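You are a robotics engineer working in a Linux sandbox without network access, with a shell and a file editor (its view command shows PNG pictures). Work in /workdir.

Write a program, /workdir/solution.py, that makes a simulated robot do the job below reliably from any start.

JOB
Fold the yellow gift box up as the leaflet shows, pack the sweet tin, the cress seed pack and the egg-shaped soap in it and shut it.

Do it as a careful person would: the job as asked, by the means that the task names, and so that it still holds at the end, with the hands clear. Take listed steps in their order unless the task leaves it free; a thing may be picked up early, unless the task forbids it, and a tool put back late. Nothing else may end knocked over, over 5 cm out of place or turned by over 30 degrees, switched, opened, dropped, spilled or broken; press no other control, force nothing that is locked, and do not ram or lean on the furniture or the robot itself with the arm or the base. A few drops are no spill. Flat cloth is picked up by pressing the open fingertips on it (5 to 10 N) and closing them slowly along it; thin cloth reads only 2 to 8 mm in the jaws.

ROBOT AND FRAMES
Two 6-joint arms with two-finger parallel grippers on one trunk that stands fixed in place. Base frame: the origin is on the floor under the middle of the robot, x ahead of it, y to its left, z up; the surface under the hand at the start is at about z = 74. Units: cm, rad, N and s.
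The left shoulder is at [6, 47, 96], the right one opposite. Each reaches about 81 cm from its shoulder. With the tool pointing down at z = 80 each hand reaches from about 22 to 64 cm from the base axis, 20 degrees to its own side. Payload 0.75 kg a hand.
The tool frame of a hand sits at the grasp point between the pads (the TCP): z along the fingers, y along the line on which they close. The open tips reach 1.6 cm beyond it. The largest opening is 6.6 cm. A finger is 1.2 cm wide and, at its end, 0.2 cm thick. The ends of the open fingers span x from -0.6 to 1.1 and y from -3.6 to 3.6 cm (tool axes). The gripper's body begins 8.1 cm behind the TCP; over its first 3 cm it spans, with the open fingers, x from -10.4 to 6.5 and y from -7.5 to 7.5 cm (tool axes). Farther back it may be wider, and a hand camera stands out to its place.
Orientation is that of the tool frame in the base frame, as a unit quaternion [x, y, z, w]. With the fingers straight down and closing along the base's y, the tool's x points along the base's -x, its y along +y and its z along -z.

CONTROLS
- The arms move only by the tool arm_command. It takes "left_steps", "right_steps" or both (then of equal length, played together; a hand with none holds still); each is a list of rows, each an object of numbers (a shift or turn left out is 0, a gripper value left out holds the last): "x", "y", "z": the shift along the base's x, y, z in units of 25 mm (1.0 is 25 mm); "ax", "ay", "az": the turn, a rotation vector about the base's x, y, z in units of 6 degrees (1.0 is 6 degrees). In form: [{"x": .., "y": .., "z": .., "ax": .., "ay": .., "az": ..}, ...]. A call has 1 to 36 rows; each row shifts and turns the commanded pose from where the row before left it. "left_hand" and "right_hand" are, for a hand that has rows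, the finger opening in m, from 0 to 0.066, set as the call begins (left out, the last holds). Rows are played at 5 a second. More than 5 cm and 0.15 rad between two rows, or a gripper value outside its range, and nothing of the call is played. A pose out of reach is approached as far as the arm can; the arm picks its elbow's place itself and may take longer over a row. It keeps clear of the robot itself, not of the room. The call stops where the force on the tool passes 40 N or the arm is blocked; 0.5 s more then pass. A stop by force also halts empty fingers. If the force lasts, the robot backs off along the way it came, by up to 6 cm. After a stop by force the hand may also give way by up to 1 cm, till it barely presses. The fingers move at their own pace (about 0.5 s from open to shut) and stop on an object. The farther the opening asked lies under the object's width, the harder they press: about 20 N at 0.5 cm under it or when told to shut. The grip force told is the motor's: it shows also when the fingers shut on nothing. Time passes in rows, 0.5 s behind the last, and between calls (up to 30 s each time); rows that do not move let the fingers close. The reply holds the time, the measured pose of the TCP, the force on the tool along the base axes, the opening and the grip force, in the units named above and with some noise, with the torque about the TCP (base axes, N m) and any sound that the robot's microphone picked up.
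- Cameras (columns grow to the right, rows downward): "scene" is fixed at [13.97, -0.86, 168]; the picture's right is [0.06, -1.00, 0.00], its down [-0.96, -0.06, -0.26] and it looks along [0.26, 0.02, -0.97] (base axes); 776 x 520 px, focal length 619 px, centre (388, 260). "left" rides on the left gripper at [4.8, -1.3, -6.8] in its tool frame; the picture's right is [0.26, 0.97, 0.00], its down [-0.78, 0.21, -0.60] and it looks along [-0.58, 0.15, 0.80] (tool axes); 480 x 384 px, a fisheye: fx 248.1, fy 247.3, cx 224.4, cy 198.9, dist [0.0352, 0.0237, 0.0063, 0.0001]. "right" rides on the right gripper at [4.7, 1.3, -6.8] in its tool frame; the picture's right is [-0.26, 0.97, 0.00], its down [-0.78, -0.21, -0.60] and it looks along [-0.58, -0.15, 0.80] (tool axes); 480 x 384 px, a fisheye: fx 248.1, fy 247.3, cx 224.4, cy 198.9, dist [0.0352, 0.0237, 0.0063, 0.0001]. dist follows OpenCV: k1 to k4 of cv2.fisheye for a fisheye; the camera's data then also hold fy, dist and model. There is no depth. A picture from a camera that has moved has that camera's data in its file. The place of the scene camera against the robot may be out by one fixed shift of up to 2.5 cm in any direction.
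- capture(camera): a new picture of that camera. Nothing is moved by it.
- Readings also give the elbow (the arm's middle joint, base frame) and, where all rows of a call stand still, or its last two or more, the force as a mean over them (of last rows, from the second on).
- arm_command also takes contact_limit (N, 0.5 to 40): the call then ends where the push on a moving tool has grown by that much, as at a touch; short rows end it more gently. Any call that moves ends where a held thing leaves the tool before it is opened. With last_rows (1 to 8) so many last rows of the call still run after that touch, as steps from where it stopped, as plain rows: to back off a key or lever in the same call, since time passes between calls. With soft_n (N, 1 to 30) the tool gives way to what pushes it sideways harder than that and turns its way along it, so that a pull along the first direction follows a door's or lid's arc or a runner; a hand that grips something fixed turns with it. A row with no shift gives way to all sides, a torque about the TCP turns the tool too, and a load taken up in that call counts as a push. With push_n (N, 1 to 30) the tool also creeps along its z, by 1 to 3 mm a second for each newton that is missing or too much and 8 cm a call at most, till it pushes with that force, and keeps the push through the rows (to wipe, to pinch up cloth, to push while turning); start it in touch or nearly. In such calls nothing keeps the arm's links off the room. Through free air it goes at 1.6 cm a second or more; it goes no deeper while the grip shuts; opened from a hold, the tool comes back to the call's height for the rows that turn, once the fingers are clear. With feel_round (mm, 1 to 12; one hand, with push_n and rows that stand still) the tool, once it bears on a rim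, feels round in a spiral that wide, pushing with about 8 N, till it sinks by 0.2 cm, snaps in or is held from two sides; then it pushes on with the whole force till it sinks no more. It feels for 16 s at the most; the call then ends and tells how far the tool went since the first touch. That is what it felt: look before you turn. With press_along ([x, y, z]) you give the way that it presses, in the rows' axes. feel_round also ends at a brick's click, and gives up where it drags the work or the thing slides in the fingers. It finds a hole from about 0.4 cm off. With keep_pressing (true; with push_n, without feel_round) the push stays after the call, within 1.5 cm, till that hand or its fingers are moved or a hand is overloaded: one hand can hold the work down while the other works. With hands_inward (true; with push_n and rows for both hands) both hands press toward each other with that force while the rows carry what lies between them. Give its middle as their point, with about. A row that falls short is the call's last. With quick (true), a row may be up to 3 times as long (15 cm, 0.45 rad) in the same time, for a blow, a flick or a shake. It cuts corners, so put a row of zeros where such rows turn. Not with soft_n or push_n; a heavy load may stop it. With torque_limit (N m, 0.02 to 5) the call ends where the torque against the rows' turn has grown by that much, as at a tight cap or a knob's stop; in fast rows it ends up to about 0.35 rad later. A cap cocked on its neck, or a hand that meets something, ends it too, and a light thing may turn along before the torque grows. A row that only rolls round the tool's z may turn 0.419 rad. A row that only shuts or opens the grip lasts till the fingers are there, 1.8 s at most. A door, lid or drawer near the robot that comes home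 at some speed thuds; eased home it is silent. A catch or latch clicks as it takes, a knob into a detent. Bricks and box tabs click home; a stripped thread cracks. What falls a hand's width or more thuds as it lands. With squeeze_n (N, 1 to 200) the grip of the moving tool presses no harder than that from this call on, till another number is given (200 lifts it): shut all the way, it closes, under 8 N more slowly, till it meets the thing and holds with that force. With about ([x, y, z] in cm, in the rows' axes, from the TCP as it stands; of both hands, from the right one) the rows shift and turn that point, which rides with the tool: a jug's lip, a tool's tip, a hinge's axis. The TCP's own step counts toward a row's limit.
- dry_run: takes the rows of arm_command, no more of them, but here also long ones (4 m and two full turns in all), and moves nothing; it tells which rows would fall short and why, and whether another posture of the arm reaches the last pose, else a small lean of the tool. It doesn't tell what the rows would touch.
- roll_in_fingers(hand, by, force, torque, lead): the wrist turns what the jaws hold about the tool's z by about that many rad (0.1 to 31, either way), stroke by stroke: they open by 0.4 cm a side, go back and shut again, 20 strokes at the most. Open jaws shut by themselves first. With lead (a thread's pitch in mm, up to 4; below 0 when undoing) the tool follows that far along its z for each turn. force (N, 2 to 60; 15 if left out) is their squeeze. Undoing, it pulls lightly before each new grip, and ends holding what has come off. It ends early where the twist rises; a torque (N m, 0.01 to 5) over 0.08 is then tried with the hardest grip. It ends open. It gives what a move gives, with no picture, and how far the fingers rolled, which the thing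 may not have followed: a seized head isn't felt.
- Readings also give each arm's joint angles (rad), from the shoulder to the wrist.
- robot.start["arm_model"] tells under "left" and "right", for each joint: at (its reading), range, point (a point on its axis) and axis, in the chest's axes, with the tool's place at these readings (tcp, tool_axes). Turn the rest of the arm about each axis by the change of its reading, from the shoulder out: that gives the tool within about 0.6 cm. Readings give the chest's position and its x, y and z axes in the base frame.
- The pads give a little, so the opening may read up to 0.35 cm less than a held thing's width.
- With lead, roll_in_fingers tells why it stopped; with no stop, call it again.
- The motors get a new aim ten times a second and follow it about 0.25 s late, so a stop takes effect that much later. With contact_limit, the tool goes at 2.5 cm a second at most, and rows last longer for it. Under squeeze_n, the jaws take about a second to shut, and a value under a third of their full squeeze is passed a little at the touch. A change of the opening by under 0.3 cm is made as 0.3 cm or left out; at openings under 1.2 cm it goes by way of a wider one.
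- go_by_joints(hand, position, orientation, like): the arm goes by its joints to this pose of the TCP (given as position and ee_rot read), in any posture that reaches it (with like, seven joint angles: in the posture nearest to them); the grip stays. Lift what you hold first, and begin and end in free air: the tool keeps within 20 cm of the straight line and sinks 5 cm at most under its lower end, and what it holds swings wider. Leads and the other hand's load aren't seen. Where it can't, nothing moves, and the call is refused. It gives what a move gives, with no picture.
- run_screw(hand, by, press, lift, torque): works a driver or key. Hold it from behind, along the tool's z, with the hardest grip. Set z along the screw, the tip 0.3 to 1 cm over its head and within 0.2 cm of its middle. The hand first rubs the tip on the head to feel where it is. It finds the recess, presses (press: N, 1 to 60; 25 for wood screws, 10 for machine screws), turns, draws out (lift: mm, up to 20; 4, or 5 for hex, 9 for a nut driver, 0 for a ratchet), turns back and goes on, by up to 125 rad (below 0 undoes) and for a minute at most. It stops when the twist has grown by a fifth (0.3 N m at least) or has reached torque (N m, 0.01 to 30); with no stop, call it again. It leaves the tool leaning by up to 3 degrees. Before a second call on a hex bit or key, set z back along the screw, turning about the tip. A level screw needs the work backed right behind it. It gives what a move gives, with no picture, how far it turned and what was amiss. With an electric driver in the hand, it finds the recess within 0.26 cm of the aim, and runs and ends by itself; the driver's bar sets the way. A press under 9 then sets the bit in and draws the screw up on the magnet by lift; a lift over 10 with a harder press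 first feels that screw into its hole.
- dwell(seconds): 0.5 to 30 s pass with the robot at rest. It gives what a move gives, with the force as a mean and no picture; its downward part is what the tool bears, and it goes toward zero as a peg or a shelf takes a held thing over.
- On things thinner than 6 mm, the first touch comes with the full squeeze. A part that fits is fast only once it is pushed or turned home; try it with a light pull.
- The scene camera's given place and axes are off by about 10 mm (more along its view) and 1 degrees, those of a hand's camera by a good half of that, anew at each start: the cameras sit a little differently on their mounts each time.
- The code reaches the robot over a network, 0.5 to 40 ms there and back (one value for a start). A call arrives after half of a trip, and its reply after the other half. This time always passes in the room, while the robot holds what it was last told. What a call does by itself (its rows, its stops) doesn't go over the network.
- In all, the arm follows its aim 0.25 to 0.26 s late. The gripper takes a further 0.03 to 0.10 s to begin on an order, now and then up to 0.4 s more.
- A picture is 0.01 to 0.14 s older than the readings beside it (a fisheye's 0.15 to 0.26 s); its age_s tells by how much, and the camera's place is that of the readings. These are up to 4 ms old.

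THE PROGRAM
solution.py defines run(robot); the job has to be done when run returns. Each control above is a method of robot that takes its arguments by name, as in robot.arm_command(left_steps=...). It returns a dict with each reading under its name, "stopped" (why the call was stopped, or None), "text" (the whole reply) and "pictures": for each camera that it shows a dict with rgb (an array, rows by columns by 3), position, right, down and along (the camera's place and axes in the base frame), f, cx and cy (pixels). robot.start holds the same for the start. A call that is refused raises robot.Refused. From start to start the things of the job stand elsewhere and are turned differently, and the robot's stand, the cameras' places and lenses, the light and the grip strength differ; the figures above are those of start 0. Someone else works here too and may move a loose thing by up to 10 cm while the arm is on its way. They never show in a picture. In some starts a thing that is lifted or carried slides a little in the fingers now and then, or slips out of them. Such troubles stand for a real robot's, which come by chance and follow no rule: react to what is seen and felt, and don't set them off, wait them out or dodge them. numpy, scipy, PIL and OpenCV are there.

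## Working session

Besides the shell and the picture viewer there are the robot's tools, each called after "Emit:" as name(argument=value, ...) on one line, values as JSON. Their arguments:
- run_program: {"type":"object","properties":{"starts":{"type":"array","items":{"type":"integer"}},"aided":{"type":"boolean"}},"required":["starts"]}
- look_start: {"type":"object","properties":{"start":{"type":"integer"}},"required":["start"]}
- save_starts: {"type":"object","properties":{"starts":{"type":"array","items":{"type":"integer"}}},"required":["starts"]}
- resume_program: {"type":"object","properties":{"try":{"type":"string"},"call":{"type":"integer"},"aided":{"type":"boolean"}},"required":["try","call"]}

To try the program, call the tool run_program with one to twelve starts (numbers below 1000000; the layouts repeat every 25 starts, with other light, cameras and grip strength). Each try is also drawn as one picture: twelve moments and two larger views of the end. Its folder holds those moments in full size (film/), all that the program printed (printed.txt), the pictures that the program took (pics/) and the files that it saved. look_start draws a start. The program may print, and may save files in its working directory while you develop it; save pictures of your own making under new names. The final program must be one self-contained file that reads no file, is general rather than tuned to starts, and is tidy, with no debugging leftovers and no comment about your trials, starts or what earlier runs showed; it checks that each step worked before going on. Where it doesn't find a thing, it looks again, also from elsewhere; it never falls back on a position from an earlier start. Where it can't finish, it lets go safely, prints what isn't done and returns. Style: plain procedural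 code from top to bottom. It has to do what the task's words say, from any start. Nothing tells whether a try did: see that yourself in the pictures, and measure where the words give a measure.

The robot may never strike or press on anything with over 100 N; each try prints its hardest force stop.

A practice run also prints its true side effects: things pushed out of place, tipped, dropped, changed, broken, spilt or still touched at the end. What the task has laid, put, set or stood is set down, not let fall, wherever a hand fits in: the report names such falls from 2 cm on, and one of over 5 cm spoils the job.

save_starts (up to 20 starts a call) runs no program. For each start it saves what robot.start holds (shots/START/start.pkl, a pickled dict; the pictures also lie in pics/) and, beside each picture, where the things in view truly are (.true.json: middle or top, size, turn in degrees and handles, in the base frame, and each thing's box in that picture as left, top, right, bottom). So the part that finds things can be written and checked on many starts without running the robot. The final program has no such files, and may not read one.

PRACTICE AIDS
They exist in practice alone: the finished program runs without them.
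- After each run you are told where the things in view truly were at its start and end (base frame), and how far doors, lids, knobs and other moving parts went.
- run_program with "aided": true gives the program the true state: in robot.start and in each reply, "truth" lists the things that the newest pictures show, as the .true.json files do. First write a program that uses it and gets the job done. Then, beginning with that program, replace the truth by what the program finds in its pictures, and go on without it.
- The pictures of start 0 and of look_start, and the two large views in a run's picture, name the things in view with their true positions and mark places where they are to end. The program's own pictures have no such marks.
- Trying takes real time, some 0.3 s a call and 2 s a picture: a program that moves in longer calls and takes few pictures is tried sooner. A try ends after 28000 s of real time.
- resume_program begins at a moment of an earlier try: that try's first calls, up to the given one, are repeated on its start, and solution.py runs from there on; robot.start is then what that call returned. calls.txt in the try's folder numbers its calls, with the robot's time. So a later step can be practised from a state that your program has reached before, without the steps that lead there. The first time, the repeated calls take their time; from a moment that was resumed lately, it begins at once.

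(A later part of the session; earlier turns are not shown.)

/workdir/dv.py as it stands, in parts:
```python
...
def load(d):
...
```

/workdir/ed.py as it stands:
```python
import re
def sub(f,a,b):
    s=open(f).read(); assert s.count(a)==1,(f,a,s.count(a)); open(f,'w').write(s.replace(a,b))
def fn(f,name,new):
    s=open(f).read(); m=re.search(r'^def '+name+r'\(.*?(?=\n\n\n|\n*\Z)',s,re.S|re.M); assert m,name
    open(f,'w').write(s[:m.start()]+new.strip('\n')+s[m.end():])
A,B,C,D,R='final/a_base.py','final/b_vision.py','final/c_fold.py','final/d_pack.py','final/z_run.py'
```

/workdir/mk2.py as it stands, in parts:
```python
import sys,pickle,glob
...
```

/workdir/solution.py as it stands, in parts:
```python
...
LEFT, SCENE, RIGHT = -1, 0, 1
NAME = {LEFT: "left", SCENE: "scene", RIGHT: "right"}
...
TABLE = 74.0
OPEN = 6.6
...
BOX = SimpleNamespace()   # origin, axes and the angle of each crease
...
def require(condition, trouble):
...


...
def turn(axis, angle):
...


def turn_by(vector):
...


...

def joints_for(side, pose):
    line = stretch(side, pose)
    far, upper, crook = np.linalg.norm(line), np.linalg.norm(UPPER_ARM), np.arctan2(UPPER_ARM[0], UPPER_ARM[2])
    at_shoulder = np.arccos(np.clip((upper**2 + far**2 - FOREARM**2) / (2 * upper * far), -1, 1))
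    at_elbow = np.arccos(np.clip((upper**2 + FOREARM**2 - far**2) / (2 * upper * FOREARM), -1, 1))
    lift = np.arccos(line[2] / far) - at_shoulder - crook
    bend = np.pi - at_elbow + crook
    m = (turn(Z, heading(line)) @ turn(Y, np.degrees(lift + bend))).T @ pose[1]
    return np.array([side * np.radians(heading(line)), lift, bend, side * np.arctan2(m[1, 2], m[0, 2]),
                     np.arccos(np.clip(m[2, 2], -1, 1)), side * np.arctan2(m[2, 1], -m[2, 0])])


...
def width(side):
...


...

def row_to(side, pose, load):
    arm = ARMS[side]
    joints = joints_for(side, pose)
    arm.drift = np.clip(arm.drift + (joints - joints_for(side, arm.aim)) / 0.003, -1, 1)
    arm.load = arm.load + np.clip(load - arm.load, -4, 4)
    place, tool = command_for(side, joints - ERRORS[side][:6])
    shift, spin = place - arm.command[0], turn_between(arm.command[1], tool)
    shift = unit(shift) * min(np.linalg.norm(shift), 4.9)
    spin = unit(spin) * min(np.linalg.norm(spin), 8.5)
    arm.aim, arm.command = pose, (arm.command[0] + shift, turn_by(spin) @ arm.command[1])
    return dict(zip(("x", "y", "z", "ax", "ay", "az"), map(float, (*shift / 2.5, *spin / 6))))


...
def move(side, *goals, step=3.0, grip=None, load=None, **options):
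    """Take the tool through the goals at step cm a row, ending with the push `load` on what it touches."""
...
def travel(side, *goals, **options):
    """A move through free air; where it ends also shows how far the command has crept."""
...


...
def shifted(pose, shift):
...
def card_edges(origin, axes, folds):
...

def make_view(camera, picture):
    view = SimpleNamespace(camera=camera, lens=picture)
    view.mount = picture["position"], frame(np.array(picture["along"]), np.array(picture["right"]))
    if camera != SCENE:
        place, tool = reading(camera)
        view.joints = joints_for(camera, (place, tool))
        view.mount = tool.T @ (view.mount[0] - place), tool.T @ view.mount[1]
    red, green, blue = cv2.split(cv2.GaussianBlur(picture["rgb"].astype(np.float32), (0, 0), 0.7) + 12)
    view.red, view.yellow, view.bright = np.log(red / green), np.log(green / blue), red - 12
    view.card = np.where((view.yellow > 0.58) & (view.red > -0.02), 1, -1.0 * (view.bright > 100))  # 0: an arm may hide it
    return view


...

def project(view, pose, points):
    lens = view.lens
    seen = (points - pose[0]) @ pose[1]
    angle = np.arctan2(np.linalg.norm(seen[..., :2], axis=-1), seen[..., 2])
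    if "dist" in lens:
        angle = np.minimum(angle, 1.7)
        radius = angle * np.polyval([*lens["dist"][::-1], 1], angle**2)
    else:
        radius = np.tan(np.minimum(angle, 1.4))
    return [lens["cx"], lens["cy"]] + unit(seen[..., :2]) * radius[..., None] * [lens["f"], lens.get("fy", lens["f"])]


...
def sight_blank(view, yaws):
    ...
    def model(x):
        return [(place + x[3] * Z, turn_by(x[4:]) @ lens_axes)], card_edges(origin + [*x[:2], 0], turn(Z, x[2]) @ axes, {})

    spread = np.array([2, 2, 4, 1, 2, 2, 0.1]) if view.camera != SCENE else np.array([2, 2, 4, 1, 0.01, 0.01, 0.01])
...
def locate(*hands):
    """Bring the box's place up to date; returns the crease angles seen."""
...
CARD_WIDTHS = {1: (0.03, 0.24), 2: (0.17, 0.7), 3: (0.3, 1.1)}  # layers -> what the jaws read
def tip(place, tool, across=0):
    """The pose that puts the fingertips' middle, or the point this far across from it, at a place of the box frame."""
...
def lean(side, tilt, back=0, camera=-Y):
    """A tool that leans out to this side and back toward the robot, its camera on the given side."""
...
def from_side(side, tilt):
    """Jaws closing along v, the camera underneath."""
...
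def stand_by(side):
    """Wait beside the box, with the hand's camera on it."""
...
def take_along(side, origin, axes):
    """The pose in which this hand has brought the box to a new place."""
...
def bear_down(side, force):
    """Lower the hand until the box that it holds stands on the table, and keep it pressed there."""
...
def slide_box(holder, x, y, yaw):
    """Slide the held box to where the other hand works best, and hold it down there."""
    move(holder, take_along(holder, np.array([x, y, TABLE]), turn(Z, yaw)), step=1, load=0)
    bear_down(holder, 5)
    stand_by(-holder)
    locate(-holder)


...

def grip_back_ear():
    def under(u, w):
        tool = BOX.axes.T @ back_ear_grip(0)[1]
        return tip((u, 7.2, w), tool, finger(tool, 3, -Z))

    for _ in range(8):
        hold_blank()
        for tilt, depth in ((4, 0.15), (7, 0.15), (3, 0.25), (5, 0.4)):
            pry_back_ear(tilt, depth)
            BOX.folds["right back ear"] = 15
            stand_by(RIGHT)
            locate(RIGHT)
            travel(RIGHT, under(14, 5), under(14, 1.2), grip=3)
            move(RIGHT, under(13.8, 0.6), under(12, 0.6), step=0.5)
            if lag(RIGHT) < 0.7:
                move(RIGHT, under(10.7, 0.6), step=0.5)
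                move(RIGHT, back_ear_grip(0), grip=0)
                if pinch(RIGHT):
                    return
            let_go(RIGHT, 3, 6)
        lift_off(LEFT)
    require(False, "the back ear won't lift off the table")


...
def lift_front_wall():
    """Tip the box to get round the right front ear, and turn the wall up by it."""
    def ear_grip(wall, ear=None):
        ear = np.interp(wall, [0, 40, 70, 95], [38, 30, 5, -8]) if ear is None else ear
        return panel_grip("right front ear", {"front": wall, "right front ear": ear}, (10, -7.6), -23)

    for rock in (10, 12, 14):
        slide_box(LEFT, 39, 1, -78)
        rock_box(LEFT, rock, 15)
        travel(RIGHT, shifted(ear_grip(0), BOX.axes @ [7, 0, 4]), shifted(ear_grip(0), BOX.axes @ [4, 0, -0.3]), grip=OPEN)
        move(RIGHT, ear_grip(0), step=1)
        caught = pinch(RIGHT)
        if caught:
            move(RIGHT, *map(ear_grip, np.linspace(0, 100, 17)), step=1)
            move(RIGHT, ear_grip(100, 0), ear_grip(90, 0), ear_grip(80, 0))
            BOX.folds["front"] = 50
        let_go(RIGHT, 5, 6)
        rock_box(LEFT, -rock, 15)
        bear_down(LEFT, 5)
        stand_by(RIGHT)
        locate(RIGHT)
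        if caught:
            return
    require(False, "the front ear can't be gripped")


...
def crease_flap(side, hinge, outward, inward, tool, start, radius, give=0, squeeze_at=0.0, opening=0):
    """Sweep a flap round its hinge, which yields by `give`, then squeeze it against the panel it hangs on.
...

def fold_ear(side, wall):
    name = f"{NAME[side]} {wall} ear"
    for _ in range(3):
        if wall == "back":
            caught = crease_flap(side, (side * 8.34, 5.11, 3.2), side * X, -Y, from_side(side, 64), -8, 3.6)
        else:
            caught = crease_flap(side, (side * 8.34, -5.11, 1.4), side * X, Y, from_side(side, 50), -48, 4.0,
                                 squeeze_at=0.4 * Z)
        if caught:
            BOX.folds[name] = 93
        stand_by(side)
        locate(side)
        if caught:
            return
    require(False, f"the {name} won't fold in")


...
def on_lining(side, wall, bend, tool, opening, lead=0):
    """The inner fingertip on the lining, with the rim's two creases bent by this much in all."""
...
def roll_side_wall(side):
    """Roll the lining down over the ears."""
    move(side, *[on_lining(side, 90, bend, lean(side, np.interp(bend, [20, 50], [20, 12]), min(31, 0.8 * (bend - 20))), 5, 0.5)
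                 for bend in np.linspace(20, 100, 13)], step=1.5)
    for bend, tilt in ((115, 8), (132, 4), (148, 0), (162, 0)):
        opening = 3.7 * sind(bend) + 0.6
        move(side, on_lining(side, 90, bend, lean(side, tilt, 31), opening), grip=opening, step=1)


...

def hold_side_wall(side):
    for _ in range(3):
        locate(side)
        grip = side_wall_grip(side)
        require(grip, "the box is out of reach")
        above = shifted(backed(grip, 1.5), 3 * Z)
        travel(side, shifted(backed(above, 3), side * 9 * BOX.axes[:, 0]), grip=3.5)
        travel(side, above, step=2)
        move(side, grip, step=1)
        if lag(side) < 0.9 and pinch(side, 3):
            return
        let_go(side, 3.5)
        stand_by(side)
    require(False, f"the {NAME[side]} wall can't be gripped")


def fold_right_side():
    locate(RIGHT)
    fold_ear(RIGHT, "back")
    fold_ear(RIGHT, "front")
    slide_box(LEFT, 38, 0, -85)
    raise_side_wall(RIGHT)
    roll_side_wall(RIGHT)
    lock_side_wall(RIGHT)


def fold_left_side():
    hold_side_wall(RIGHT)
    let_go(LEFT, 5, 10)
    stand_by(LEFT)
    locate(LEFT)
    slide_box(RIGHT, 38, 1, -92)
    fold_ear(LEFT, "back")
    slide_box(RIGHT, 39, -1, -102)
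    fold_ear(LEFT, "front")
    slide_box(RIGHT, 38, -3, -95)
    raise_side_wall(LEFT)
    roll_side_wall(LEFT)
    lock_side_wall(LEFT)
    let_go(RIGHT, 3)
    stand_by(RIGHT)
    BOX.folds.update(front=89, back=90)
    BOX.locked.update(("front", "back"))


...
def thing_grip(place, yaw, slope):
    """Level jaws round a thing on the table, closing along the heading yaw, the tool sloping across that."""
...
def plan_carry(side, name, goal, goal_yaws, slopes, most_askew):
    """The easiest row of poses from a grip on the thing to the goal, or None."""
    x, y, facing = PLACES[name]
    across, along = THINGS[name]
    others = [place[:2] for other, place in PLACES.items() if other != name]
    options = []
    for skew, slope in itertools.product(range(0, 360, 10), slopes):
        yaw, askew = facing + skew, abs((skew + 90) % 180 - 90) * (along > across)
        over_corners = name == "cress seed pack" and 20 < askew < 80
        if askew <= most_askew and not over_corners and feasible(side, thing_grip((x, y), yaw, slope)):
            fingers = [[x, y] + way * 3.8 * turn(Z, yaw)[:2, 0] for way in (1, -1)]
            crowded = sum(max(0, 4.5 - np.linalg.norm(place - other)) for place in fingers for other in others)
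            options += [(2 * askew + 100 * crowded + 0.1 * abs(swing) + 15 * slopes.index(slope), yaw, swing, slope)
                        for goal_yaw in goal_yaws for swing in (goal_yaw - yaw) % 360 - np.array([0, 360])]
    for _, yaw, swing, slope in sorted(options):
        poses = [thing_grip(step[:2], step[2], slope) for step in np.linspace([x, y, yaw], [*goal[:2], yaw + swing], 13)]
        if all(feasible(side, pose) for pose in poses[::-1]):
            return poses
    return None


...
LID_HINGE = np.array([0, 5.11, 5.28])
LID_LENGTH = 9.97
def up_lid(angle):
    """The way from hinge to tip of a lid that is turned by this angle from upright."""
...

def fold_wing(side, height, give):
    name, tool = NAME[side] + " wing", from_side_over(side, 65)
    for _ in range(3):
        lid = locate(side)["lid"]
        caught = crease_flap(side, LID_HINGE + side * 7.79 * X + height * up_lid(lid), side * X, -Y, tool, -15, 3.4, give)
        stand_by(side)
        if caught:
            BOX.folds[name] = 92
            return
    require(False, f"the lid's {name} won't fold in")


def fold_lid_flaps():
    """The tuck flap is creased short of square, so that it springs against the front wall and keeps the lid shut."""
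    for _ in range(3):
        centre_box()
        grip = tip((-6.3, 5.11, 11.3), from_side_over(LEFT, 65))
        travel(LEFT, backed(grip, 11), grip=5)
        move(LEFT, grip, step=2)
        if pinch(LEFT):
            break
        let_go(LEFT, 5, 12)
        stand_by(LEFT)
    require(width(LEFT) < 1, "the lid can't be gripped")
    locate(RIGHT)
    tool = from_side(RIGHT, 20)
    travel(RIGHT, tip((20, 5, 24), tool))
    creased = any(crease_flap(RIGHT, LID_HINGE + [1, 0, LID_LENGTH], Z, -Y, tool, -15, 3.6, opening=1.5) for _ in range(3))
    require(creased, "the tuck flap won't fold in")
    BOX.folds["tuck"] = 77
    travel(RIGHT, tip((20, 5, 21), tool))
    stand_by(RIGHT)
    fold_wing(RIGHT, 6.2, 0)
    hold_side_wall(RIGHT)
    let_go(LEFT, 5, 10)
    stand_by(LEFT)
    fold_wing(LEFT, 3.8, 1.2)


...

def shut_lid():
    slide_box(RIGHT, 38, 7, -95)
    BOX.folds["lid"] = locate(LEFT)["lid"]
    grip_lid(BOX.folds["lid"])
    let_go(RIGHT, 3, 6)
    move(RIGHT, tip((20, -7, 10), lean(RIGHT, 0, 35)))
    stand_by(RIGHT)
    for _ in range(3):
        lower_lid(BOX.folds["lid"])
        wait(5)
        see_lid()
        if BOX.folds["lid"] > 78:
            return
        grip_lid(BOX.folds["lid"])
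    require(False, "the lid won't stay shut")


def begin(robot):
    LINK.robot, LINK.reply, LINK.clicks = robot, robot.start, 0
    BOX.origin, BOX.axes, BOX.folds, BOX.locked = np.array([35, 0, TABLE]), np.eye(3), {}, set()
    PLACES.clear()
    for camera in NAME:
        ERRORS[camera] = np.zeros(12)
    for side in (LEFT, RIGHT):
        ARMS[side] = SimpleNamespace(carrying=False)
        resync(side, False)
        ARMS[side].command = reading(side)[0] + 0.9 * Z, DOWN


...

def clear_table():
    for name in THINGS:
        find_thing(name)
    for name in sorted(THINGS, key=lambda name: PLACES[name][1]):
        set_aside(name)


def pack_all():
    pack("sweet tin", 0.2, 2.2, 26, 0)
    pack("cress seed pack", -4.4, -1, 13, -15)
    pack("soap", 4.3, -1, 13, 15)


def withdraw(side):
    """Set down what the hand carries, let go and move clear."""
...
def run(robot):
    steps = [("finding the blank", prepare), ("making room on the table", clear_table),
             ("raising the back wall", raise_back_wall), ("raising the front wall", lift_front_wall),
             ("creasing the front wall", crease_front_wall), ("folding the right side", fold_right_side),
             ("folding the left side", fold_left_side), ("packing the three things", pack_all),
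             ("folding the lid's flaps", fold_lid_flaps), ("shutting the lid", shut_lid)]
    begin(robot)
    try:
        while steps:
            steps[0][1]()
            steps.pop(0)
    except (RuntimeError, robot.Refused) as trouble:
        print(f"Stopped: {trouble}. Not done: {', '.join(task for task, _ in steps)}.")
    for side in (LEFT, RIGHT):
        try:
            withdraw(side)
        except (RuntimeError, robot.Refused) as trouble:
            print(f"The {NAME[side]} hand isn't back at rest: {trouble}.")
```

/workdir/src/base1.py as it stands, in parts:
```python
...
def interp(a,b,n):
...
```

View /workdir/runs/059_start30/film.png

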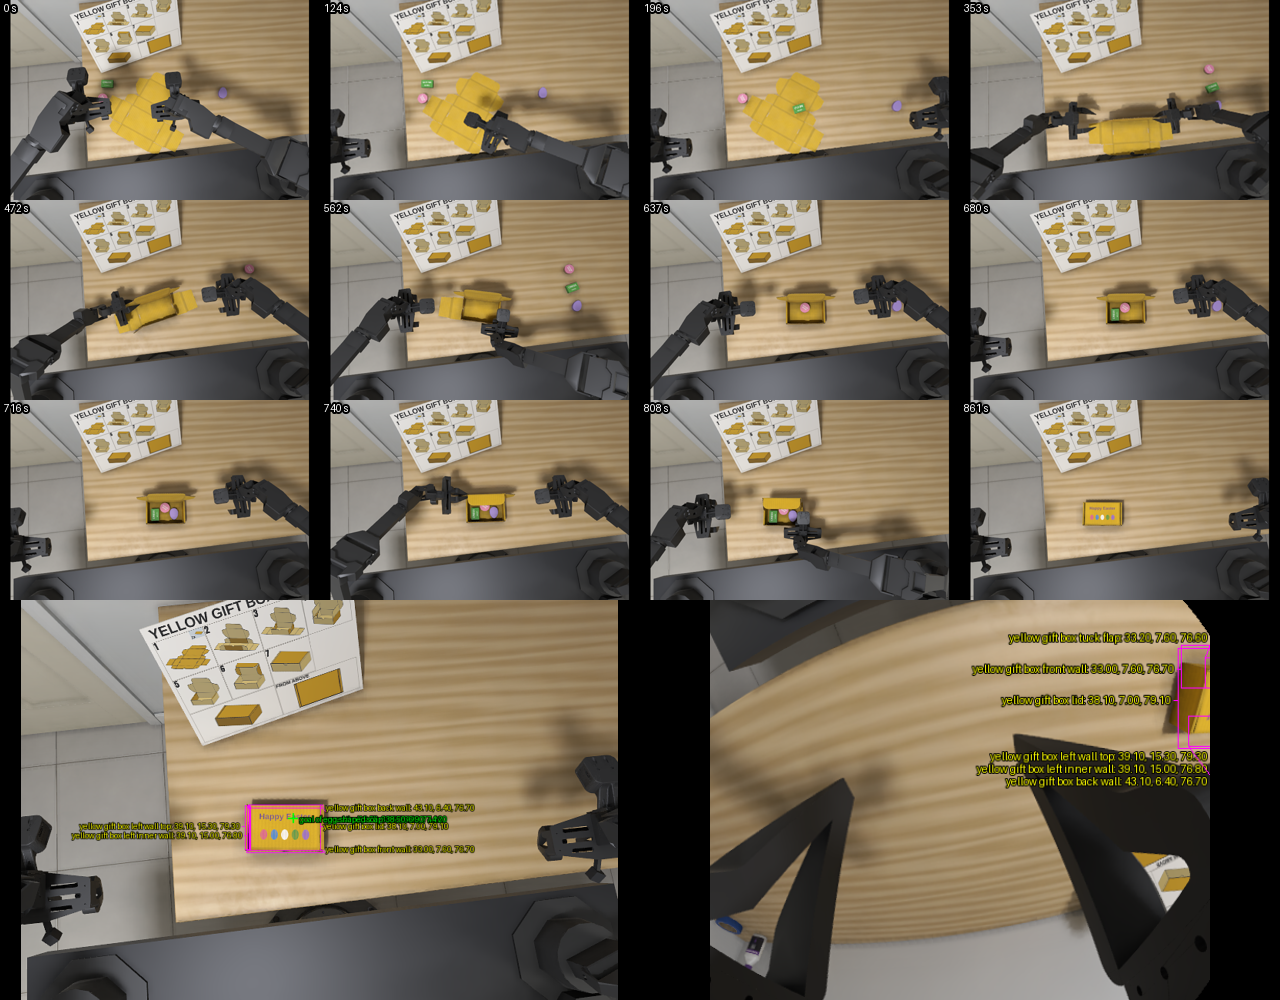

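```bash
cd /workdir && python - <<'EOF'
from ed import *
sub(B,'''    view.card = np.where((view.yellow > 0.58) & (view.red > -0.02), 1, -1.0 * (view.bright > 100))  # 0: an arm may hide it
''','''    view.card = np.where((view.yellow > 0.58) & (view.red > -0.02), 1, -1.0 * (view.bright > 100))
''')
sub(B,'''def make_view(camera, picture):
''','''def make_view(camera, picture):
    """A picture as colour ratios. Its `card` is 1 on card, -1 off it and 0 where a dark arm may hide it."""
''')
sub(B,'''        return [(place + x[3] * Z, turn_by(x[4:]) @ lens_axes)], card_edges(origin + [*x[:2], 0], turn(Z, x[2]) @ axes, {})
''','''        return ([(place + x[3] * Z, turn_by(x[4:]) @ lens_axes)],
                card_edges(origin + [*x[:2], 0], turn(Z, x[2]) @ axes, {}))
''')
sub(B,'''def project(view, pose, points):
''','''def project(view, pose, points):
    """The pixels at which these points show, with the camera at this pose."""
''')
sub(A,'''def joints_for(side, pose):
''','''def joints_for(side, pose):
    """The joint angles that give this pose with the elbow up."""
''')
sub(A,'''def row_to(side, pose, load):
''','''def row_to(side, pose, load):
    """The row that takes the command on to this pose, and the push up to 4 N nearer to `load`."""
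''')
sub(C,'''        travel(RIGHT, shifted(ear_grip(0), BOX.axes @ [7, 0, 4]), shifted(ear_grip(0), BOX.axes @ [4, 0, -0.3]), grip=OPEN)
''','''        travel(RIGHT, *[shifted(ear_grip(0), BOX.axes @ gap) for gap in ((7, 0, 4), (4, 0, -0.3))], grip=OPEN)
''')
sub(C,'''    move(side, *[on_lining(side, 90, bend, lean(side, np.interp(bend, [20, 50], [20, 12]), min(31, 0.8 * (bend - 20))), 5, 0.5)
                 for bend in np.linspace(20, 100, 13)], step=1.5)
''','''    def rolling(bend):
        tool = lean(side, np.interp(bend, [20, 50], [20, 12]), min(31, 0.8 * (bend - 20)))
        return on_lining(side, 90, bend, tool, 5, lead=0.5)

    move(side, *map(rolling, np.linspace(20, 100, 13)), step=1.5)
''')
sub(C,'''def grip_back_ear():
''','''def grip_back_ear():
    """Pry at the ear until it stands up far enough for a finger to pass under it, and pinch it."""
''')
sub(C,'''def fold_ear(side, wall):
''','''def fold_ear(side, wall):
    """Crease an ear of the front or back wall, so that it stays square to that wall."""
''')
sub(C,'''def hold_side_wall(side):
''','''def hold_side_wall(side):
    """Take hold of the box by this finished side wall."""
''')
sub(C,'''def fold_right_side():
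''','''def fold_right_side():
    """Ears in, wall up and lining over, while the left hand holds the back wall."""
''')
sub(C,'''def fold_left_side():
''','''def fold_left_side():
    """The same on the left, while the right hand holds the finished wall."""
''')
sub(D,'''        poses = [thing_grip(step[:2], step[2], slope) for step in np.linspace([x, y, yaw], [*goal[:2], yaw + swing], 13)]
''','''        way = np.linspace([x, y, yaw], [*goal[:2], yaw + swing], 13)
        poses = [thing_grip(step[:2], step[2], slope) for step in way]
''')
sub(D,'''[[x, y] + way * 3.8 * turn(Z, yaw)[:2, 0] for way in (1, -1)]''','''[[x, y] + apart * turn(Z, yaw)[:2, 0] for apart in (3.8, -3.8)]''')
sub(D,'''def fold_wing(side, height, give):
''','''def fold_wing(side, height, give):
    """Crease one of the lid's wings, this far up from the lid's hinge."""
''')
sub(D,'''        lid = locate(side)["lid"]
        caught = crease_flap(side, LID_HINGE + side * 7.79 * X + height * up_lid(lid), side * X, -Y, tool, -15, 3.4, give)
''','''        hinge = LID_HINGE + side * 7.79 * X + height * up_lid(locate(side)["lid"])
        caught = crease_flap(side, hinge, side * X, -Y, tool, -15, 3.4, give)
''')
sub(D,'''    tool = from_side(RIGHT, 20)
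    travel(RIGHT, tip((20, 5, 24), tool))
    creased = any(crease_flap(RIGHT, LID_HINGE + [1, 0, LID_LENGTH], Z, -Y, tool, -15, 3.6, opening=1.5) for _ in range(3))
''','''    hinge, tool = LID_HINGE + [1, 0, LID_LENGTH], from_side(RIGHT, 20)
    travel(RIGHT, tip((20, 5, 24), tool))
    creased = any(crease_flap(RIGHT, hinge, Z, -Y, tool, -15, 3.6, opening=1.5) for _ in range(3))
''')
sub(D,'''def shut_lid():
''','''def shut_lid():
    """Shut the lid, and see that it stays down with the hands off it."""
''')
sub(C,'''    move(holder, take_along(holder, np.array([x, y, TABLE]), turn(Z, yaw)), step=1, load=0)
    bear_down(holder, 5)
''','''    move(holder, take_along(holder, np.array([x, y, TABLE]), turn(Z, yaw)), step=1, load=0)
    bear_down(holder, 5)
''')
sub(R,'''    except (RuntimeError, robot.Refused) as trouble:
        print(f"Stopped''','''    except Exception as trouble:
        print(f"Stopped''')
sub(R,'''def begin(robot):
''','''# ---------------------------------------------------------------- the job

def begin(robot):
''')
sub(R,'''def clear_table():
''','''def clear_table():
    """The hands need room on both sides of the blank, so the three things wait on the far right."""
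''')
sub(R,'''def pack_all():
''','''def pack_all():
    """The places leave the walls free for the lid's wings and tuck flap."""
''')
EOF
python mk2.py final && sed -n 1335,1410p solution.py; python - <<'EOF'
import sys; sys.path.insert(0,'/workdir')
from dv import *
# holder widths at the ends of slide_box moves, to see whether a hold check is safe
import collections
W=collections.defaultdict(list)
for d in sorted(glob.glob('runs/059_*')):
    L,M=load(d)
    for e in L:
        if e['call']=='arm_command' and e.get('who') in('bear_down','slide_box'):
            r=e['reply']; s='left' if e['n']<M['fold_right_side'][0] else 'right'
            if e['n']>M['raise_back_wall'][0]: W[s].append(r[s+'_width'])
for s in W: print(s,len(W[s]),np.percentile(W[s],[0,1,50,99,100]))
EOF
```

```text
    for _ in range(3):
        lower_lid(BOX.folds["lid"])
        wait(5)
        see_lid()
        if BOX.folds["lid"] > 78:
            return
        grip_lid(BOX.folds["lid"])
    require(False, "the lid won't stay shut")


# ---------------------------------------------------------------- the job

def begin(robot):
    LINK.robot, LINK.reply, LINK.clicks = robot, robot.start, 0
    BOX.origin, BOX.axes, BOX.folds, BOX.locked = np.array([35, 0, TABLE]), np.eye(3), {}, set()
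    PLACES.clear()
    for camera in NAME:
        ERRORS[camera] = np.zeros(12)
    for side in (LEFT, RIGHT):
        ARMS[side] = SimpleNamespace(carrying=False)
        resync(side, False)
        ARMS[side].command = reading(side)[0] + 0.9 * Z, DOWN


def prepare():
    rest(LEFT)
    rest(RIGHT)
    calibrate()


def clear_table():
    """The hands need room on both sides of the blank, so the three things wait on the far right."""
    for name in THINGS:
        find_thing(name)
    for name in sorted(THINGS, key=lambda name: PLACES[name][1]):
        set_aside(name)


def pack_all():
    """The places leave the walls free for the lid's wings and tuck flap."""
    pack("sweet tin", 0.2, 2.2, 26, 0)
    pack("cress seed pack", -4.4, -1, 13, -15)
    pack("soap", 4.3, -1, 13, 15)


def withdraw(side):
    """Set down what the hand carries, let go and move clear."""
    arm = ARMS[side]
    while arm.carrying and arm.aim[0][2] > TABLE + 2.3 and lag(side) < 0.8:
        move(side, shifted(arm.aim, -0.5 * Z))
    arm.carrying = False
    let_go(side, width(side) + 2.5, 8)
    rest(side)


def run(robot):
    steps = [("finding the blank", prepare), ("making room on the table", clear_table),
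             ("raising the back wall", raise_back_wall), ("raising the front wall", lift_front_wall),
             ("creasing the front wall", crease_front_wall), ("folding the right side", fold_right_side),
             ("folding the left side", fold_left_side), ("packing the three things", pack_all),
             ("folding the lid's flaps", fold_lid_flaps), ("shutting the lid", shut_lid)]
    begin(robot)
    try:
        while steps:
            steps[0][1]()
            steps.pop(0)
    except Exception as trouble:
        print(f"Stopped: {trouble}. Not done: {', '.join(task for task, _ in steps)}.")
    for side in (LEFT, RIGHT):
        try:
            withdraw(side)
        except (RuntimeError, robot.Refused) as trouble:
            print(f"The {NAME[side]} hand isn't back at rest: {trouble}.")
left 71 [0.07 0.07 0.09 0.13 0.13]
right 82 [0.53 0.53 0.55 0.57 0.57]
```

```bash
cd /workdir && python - <<'EOF'
from ed import *
sub(C,'''    bear_down(holder, 5)
    stand_by(-holder)
''','''    bear_down(holder, 5)
    require(width(holder) > CARD_WIDTHS[1][0], f"the {NAME[holder]} hand has lost the box")
    stand_by(-holder)
''')
fn(R,'run','''
def run(robot):
    to_do = {"finding the blank": prepare,
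             "making room on the table": clear_table,
             "raising the back wall": raise_back_wall,
             "raising the front wall": lift_front_wall,
             "creasing the front wall": crease_front_wall,
             "folding the right side": fold_right_side,
             "folding the left side": fold_left_side,
             "packing the three things": pack_all,
             "folding the lid's flaps": fold_lid_flaps,
             "shutting the lid": shut_lid}
    begin(robot)
    try:
        for name, step in list(to_do.items()):
            step()
            del to_do[name]
    except Exception as trouble:
        print(f"Stopped: {trouble}. Not done: {', '.join(to_do)}.")
    for side in (LEFT, RIGHT):
        try:
            withdraw(side)
        except (RuntimeError, robot.Refused) as trouble:
            print(f"The {NAME[side]} hand isn't back at rest: {trouble}.")
''')
EOF
timeout 550 python mock2.py 10 17 2>&1 | tail -12 | cut -c1-200; python mk2.py final; grep -c "" solution.py; grep -n "DEV\|truth" solution.py | head -3; awk 'length>120' solution.py; cp solution.py solution_v1.py
```

```text
Traceback (most recent call last):
  File "/workdir/mock2.py", line 54, in <module>
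    for s in sys.argv[2:]: go(int(s))
                           ~~^^^^^^^^
  File "/workdir/mock2.py", line 49, in go
    for st in M.STAGES[:int(sys.argv[1])]: getattr(M,st)()
              ^^^^^^^^
AttributeError: module 'solution' has no attribute 'STAGES'
1413
```

```bash
cd /workdir && python mk2.py x2; timeout 550 python mock2.py 10 17 2>&1 | tail -12 | cut -c1-200; python mk2.py final; cmp solution.py solution_v1.py && echo same
```

```text
17 roll_side_wall:1012<fold_left_side:1087 {'hands': (1.0, 'lrail', 'rrail')}
17 lock_side_wall:1022<fold_left_side:1088 {'hands': (1.5, 'rrail', 'lrail')}
17 lock_side_wall:1025<fold_left_side:1088 {'hands': (0.7, 'rrail', 'lrail')}
17 lock_side_wall:1025<fold_left_side:1088 {'hands': (0.5, 'lrail', 'rrail')}
17 lock_side_wall:1025<fold_left_side:1088 {'hands': (0.8, 'lrail', 'rrail')}
17 lock_side_wall:1029<fold_left_side:1088 {'hands': (0.6, 'rrail', 'lrail')}
17 lock_side_wall:1036<fold_left_side:1088 {'hands': (1.5, 'rrail', 'lrail')}
17 lower_lid:1322<shut_lid:1337 {'rail-card': 0.1}
17 lower_lid:1323<shut_lid:1337 {'rail-card': -1.2}
17 lower_lid:1324<shut_lid:1337 {'rail-card': -0.9}
17 lift_off:771<lower_lid:1325<shut_lid:1337 {'rail-card': -1.0}
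17 stand_by:698<lift_off:772<lower_lid:1325<shut_lid:1337 {'finger1-card': -1.4}
same
```

Emit:
run_program(starts=[150,252,355,457,559,661,762,864,966,1067,1169,1270])

```text
start 150: the program ran to its end; ended at 875 s after 466 calls; force stops 0; side effects: none; picture: runs/062_start150/film.png
truly, at the start (base frame, cm): yellow gift box middle [33.7, -3.9, 74.1], turned -106.0 degrees; sweet tin middle [37.9, 23.8, 74.9], turned 141.0 degrees; yellow gift box inside top [34.1, -4.0, 74.2], turned -106.0 degrees; cress seed pack middle [28.8, 21.0, 74.9], turned 132.0 degrees; egg-shaped soap middle [56.7, -21.8, 74.9], turned 71.0 degrees; yellow gift box right outer wall middle [30.6, -14.7, 74.1], turned to -0.0 degrees (shut 90.0, open 0.0); yellow gift box right wall top middle [29.8, -17.4, 74.1], turned to -0.0 degrees (shut 90.0, open 0.0); yellow gift box right back ear middle [38.0, -16.2, 74.1], turned to 0.0 degrees (shut 90.0, open 0.0); yellow gift box right inner wall middle [29.0, -20.0, 74.1], turned to -0.0 degrees (shut 90.0, open 0.0); yellow gift box right front ear middle [23.5, -11.9, 74.1], turned to -0.0 degrees (shut 90.0, open 0.0); yellow gift box back wall middle [41.1, -6.1, 74.1], turned to -0.0 degrees (shut 90.0, open 0.0); yellow gift box front wall middle [26.4, -1.8, 74.1], turned to 0.0 degrees (shut 90.0, open 0.0); yellow gift box left inner wall middle [38.4, 12.2, 74.1], turned to -0.0 degrees (shut 90.0, open 0.0); yellow gift box right lid wing middle [45.8, -17.5, 74.1], turned to 0.0 degrees (shut 90.0, open 0.0); yellow gift box left wall top middle [37.6, 9.5, 74.1], turned to -0.0 degrees (shut 90.0, open 0.0); yellow gift box lid middle [48.4, -8.2, 74.1], turned to -0.0 degrees (shut 90.0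, open 0.0)
truly, at the end (base frame, cm): yellow gift box middle [37.4, 6.8, 74.1], turned -96.0 degrees; yellow gift box inside top [37.8, 6.7, 74.2], turned -96.0 degrees; yellow gift box left wall top middle [38.2, 15.1, 79.3], turned to 95.4 degrees (shut 90.0, open 0.0); yellow gift box left outer wall middle [38.2, 15.3, 76.7], turned to 89.5 degrees (shut 90.0, open 0.0); yellow gift box left lid wing middle [38.1, 14.5, 77.2], turned to 90.8 degrees (shut 90.0, open 0.0); yellow gift box left inner wall middle [38.2, 14.8, 76.7], turned to 83.8 degrees (shut 90.0, open 0.0); yellow gift box lid middle [37.4, 6.8, 79.1], turned to 91.0 degrees (shut 90.0, open 0.0); yellow gift box front wall middle [32.3, 7.3, 76.7], turned to 89.3 degrees (shut 90.0, open 0.0); yellow gift box tuck flap middle [32.5, 7.2, 76.6], turned to 88.5 degrees (shut 90.0, open 0.0); yellow gift box back wall middle [42.4, 6.3, 76.7], turned to 91.2 degrees (shut 90.0, open 0.0)
truly, parts that move: yellow gift box right outer wall turns from 90 (shut) to 0 (open) degrees: -0 at the start, -0 to 90.5 on the way, 89.5 at the end; yellow gift box right wall top turns from 90 (shut) to 0 (open) degrees: -0 at the start, -0 to 103.5 on the way, 92 at the end; yellow gift box right back ear turns from 90 (shut) to 0 (open) degrees: 0 at the start, -6.2 to 172 on the way, 89.4 at the end; yellow gift box right inner wall turns from 90 (shut) to 0 (open) degrees: -0 at the start, -0 to 106.7 on the way, 87.2 at the end; yellow gift box right front ear turns from 90 (shut) to 0 (open) degrees: -0 at the start, -51.5 to 172 on the way, 89.4 at the end; yellow gift box back wall turns from 90 (shut) to 0 (open) degrees: -0 at the start, -0.1 to 92.1 on the way, 91.2 at the end; yellow gift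 box front wall turns from 90 (shut) to 0 (open) degrees: 0 at the start, 0 to 158.7 on the way, 89.3 at the end; yellow gift box left inner wall turns from 90 (shut) to 0 (open) degrees: -0 at the start, -0 to 106.4 on the way, 83.8 at the end

start 252: the program ran to its end; ended at 875 s after 480 calls; force stops 0; side effects: none; picture: runs/062_start252/film.png
truly, at the start (base frame, cm): yellow gift box middle [36.9, 15.9, 74.1], turned -91.0 degrees; sweet tin middle [52.0, 24.2, 75.1], turned -77.0 degrees; yellow gift box inside top [37.3, 15.9, 74.2], turned -91.0 degrees; cress seed pack middle [45.0, 33.0, 74.9], turned 53.0 degrees; egg-shaped soap middle [43.5, -16.5, 74.9], turned 101.0 degrees; yellow gift box right front ear middle [29.3, 5.5, 74.1], turned to -0.0 degrees (shut 90.0, open 0.0); yellow gift box right inner wall middle [36.7, -0.9, 74.1], turned to -0.0 degrees (shut 90.0, open 0.0); yellow gift box right wall top middle [36.8, 1.9, 74.1], turned to -0.0 degrees (shut 90.0, open 0.0); yellow gift box right outer wall middle [36.8, 4.7, 74.1], turned to -0.0 degrees (shut 90.0, open 0.0); yellow gift box left inner wall middle [37.2, 32.7, 74.1], turned to 0.0 degrees (shut 90.0, open 0.0); yellow gift box left wall top middle [37.1, 29.9, 74.1], turned to 0.0 degrees (shut 90.0, open 0.0); yellow gift box left outer wall middle [37.1, 27.1, 74.1], turned to 0.0 degrees (shut 90.0, open 0.0); yellow gift box left back ear middle [44.6, 26.4, 74.1], turned to 0.0 degrees (shut 90.0, open 0.0); yellow gift box right back ear middle [44.3, 5.3, 74.1], turned to 0.0 degrees (shut 90.0, open 0.0); yellow gift box front wall middle [29.3, 16.0, 74.1], turned to -0.0 degrees (shut 90.0, open 0.0); yellow gift box left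 lid wing middle [52.5, 25.4, 74.1], turned to -0.0 degrees (shut 90.0, open 0.0)
truly, at the end (base frame, cm): yellow gift box inside top [38.0, 7.8, 74.2], turned -94.0 degrees; yellow gift box left wall top middle [38.2, 16.2, 79.3], turned to 95.3 degrees (shut 90.0, open 0.0); yellow gift box left outer wall middle [38.2, 16.4, 76.7], turned to 89.5 degrees (shut 90.0, open 0.0); yellow gift box left lid wing middle [38.1, 15.5, 77.2], turned to 92.0 degrees (shut 90.0, open 0.0); yellow gift box left inner wall middle [38.2, 15.9, 76.7], turned to 83.8 degrees (shut 90.0, open 0.0); yellow gift box lid middle [37.6, 7.8, 79.1], turned to 91.1 degrees (shut 90.0, open 0.0); yellow gift box front wall middle [32.5, 8.2, 76.7], turned to 89.2 degrees (shut 90.0, open 0.0); yellow gift box tuck flap middle [32.7, 8.1, 76.6], turned to 88.4 degrees (shut 90.0, open 0.0); yellow gift box back wall middle [42.6, 7.5, 76.7], turned to 91.3 degrees (shut 90.0, open 0.0)
truly, parts that move: yellow gift box right front ear turns from 90 (shut) to 0 (open) degrees: -0 at the start, -54.7 to 172 on the way, 89.4 at the end; yellow gift box right inner wall turns from 90 (shut) to 0 (open) degrees: -0 at the start, -0 to 108 on the way, 83.9 at the end; yellow gift box right wall top turns from 90 (shut) to 0 (open) degrees: -0 at the start, -0.1 to 103.4 on the way, 95.3 at the end; yellow gift box right outer wall turns from 90 (shut) to 0 (open) degrees: -0 at the start, -3.9 to 90.5 on the way, 89.5 at the end; yellow gift box left inner wall turns from 90 (shut) to 0 (open) degrees: 0 at the start, 0 to 107.2 on the way, 83.8 at the end; yellow gift box left wall top turns from 90 (shut) to 0 (open) degrees: 0 at the start, 0 to 103.1 on the way, 95.3 at the end;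 yellow gift box left outer wall turns from 90 (shut) to 0 (open) degrees: 0 at the start, 0 to 90.5 on the way, 89.5 at the end; yellow gift box left back ear turns from 90 (shut) to 0 (open) degrees: 0 at the start, 0 to 172.1 on the way, 89.4 at the end

start 355: the program ran to its end; ended at 886 s after 474 calls; force stops 0; side effects: none; picture: runs/062_start355/film.png
truly, at the start (base frame, cm): yellow gift box middle [34.2, 7.5, 74.1], turned -125.0 degrees; sweet tin middle [47.8, 24.9, 74.9], turned -158.0 degrees; yellow gift box inside top [34.6, 7.2, 74.2], turned -125.0 degrees; cress seed pack middle [54.7, 22.3, 74.9], turned -97.0 degrees; egg-shaped soap middle [44.0, -31.8, 74.9], turned -105.0 degrees; yellow gift box left front ear middle [34.2, 20.4, 74.1], turned to -0.0 degrees (shut 90.0, open 0.0); yellow gift box left outer wall middle [40.7, 16.6, 74.1], turned to -0.0 degrees (shut 90.0, open 0.0); yellow gift box left wall top middle [42.4, 18.9, 74.1], turned to -0.0 degrees (shut 90.0, open 0.0); yellow gift box left inner wall middle [44.0, 21.2, 74.1], turned to -0.0 degrees (shut 90.0, open 0.0); yellow gift box left back ear middle [46.5, 11.7, 74.1], turned to 0.0 degrees (shut 90.0, open 0.0); yellow gift box front wall middle [28.0, 11.9, 74.1], turned to 0.0 degrees (shut 90.0, open 0.0); yellow gift box right back ear middle [34.3, -5.5, 74.1], turned to 0.0 degrees (shut 90.0, open 0.0); yellow gift box right lid wing middle [41.2, -9.4, 74.1], turned to 0.0 degrees (shut 90.0, open 0.0); yellow gift box back wall middle [40.5, 3.0, 74.1], turned to -0.0 degrees (shut 90.0, open 0.0); yellow gift box right inner wall middle [24.5, -6.2, 74.1], turned to -0.0 degrees (shut 90.0, open 0.0); yellow gift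 box right wall top middle [26.1, -4.0, 74.1], turned to -0.0 degrees (shut 90.0, open 0.0)
truly, at the end (base frame, cm): yellow gift box inside top [38.0, 7.0, 74.2], turned -96.0 degrees; yellow gift box left wall top middle [38.5, 15.3, 79.3], turned to 94.1 degrees (shut 90.0, open 0.0); yellow gift box left outer wall middle [38.5, 15.6, 76.7], turned to 89.5 degrees (shut 90.0, open 0.0); yellow gift box left lid wing middle [38.3, 14.6, 77.2], turned to 94.5 degrees (shut 90.0, open 0.0); yellow gift box left inner wall middle [38.4, 15.0, 76.7], turned to 85.1 degrees (shut 90.0, open 0.0); yellow gift box lid middle [37.6, 7.0, 79.1], turned to 90.6 degrees (shut 90.0, open 0.0); yellow gift box front wall middle [32.4, 7.5, 76.7], turned to 89.1 degrees (shut 90.0, open 0.0); yellow gift box tuck flap middle [32.6, 7.5, 76.7], turned to 89.0 degrees (shut 90.0, open 0.0); yellow gift box back wall middle [42.6, 6.5, 76.7], turned to 91.4 degrees (shut 90.0, open 0.0)
truly, parts that move: yellow gift box left front ear turns from 90 (shut) to 0 (open) degrees: -0 at the start, -41.9 to 172 on the way, 89.4 at the end; yellow gift box left outer wall turns from 90 (shut) to 0 (open) degrees: -0 at the start, -0 to 90.5 on the way, 89.5 at the end; yellow gift box left wall top turns from 90 (shut) to 0 (open) degrees: -0 at the start, -0 to 103.5 on the way, 94.1 at the end; yellow gift box left inner wall turns from 90 (shut) to 0 (open) degrees: -0 at the start, -0 to 110.1 on the way, 85.1 at the end; yellow gift box left back ear turns from 90 (shut) to 0 (open) degrees: 0 at the start, 0 to 172 on the way, 89.4 at the end; yellow gift box front wall turns from 90 (shut) to 0 (open) degrees: 0 at the start, 0 to 156.5 on the way, 89.1 at the end; yellow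 gift box right back ear turns from 90 (shut) to 0 (open) degrees: 0 at the start, -5.1 to 172 on the way, 89.5 at the end; yellow gift box right lid wing turns from 90 (shut) to 0 (open) degrees: 0 at the start, 0 to 172 on the way, 90.8 at the end

start 457: the program ran to its end; ended at 835 s after 448 calls; force stops 0; side effects: none; picture: runs/062_start457/film.png
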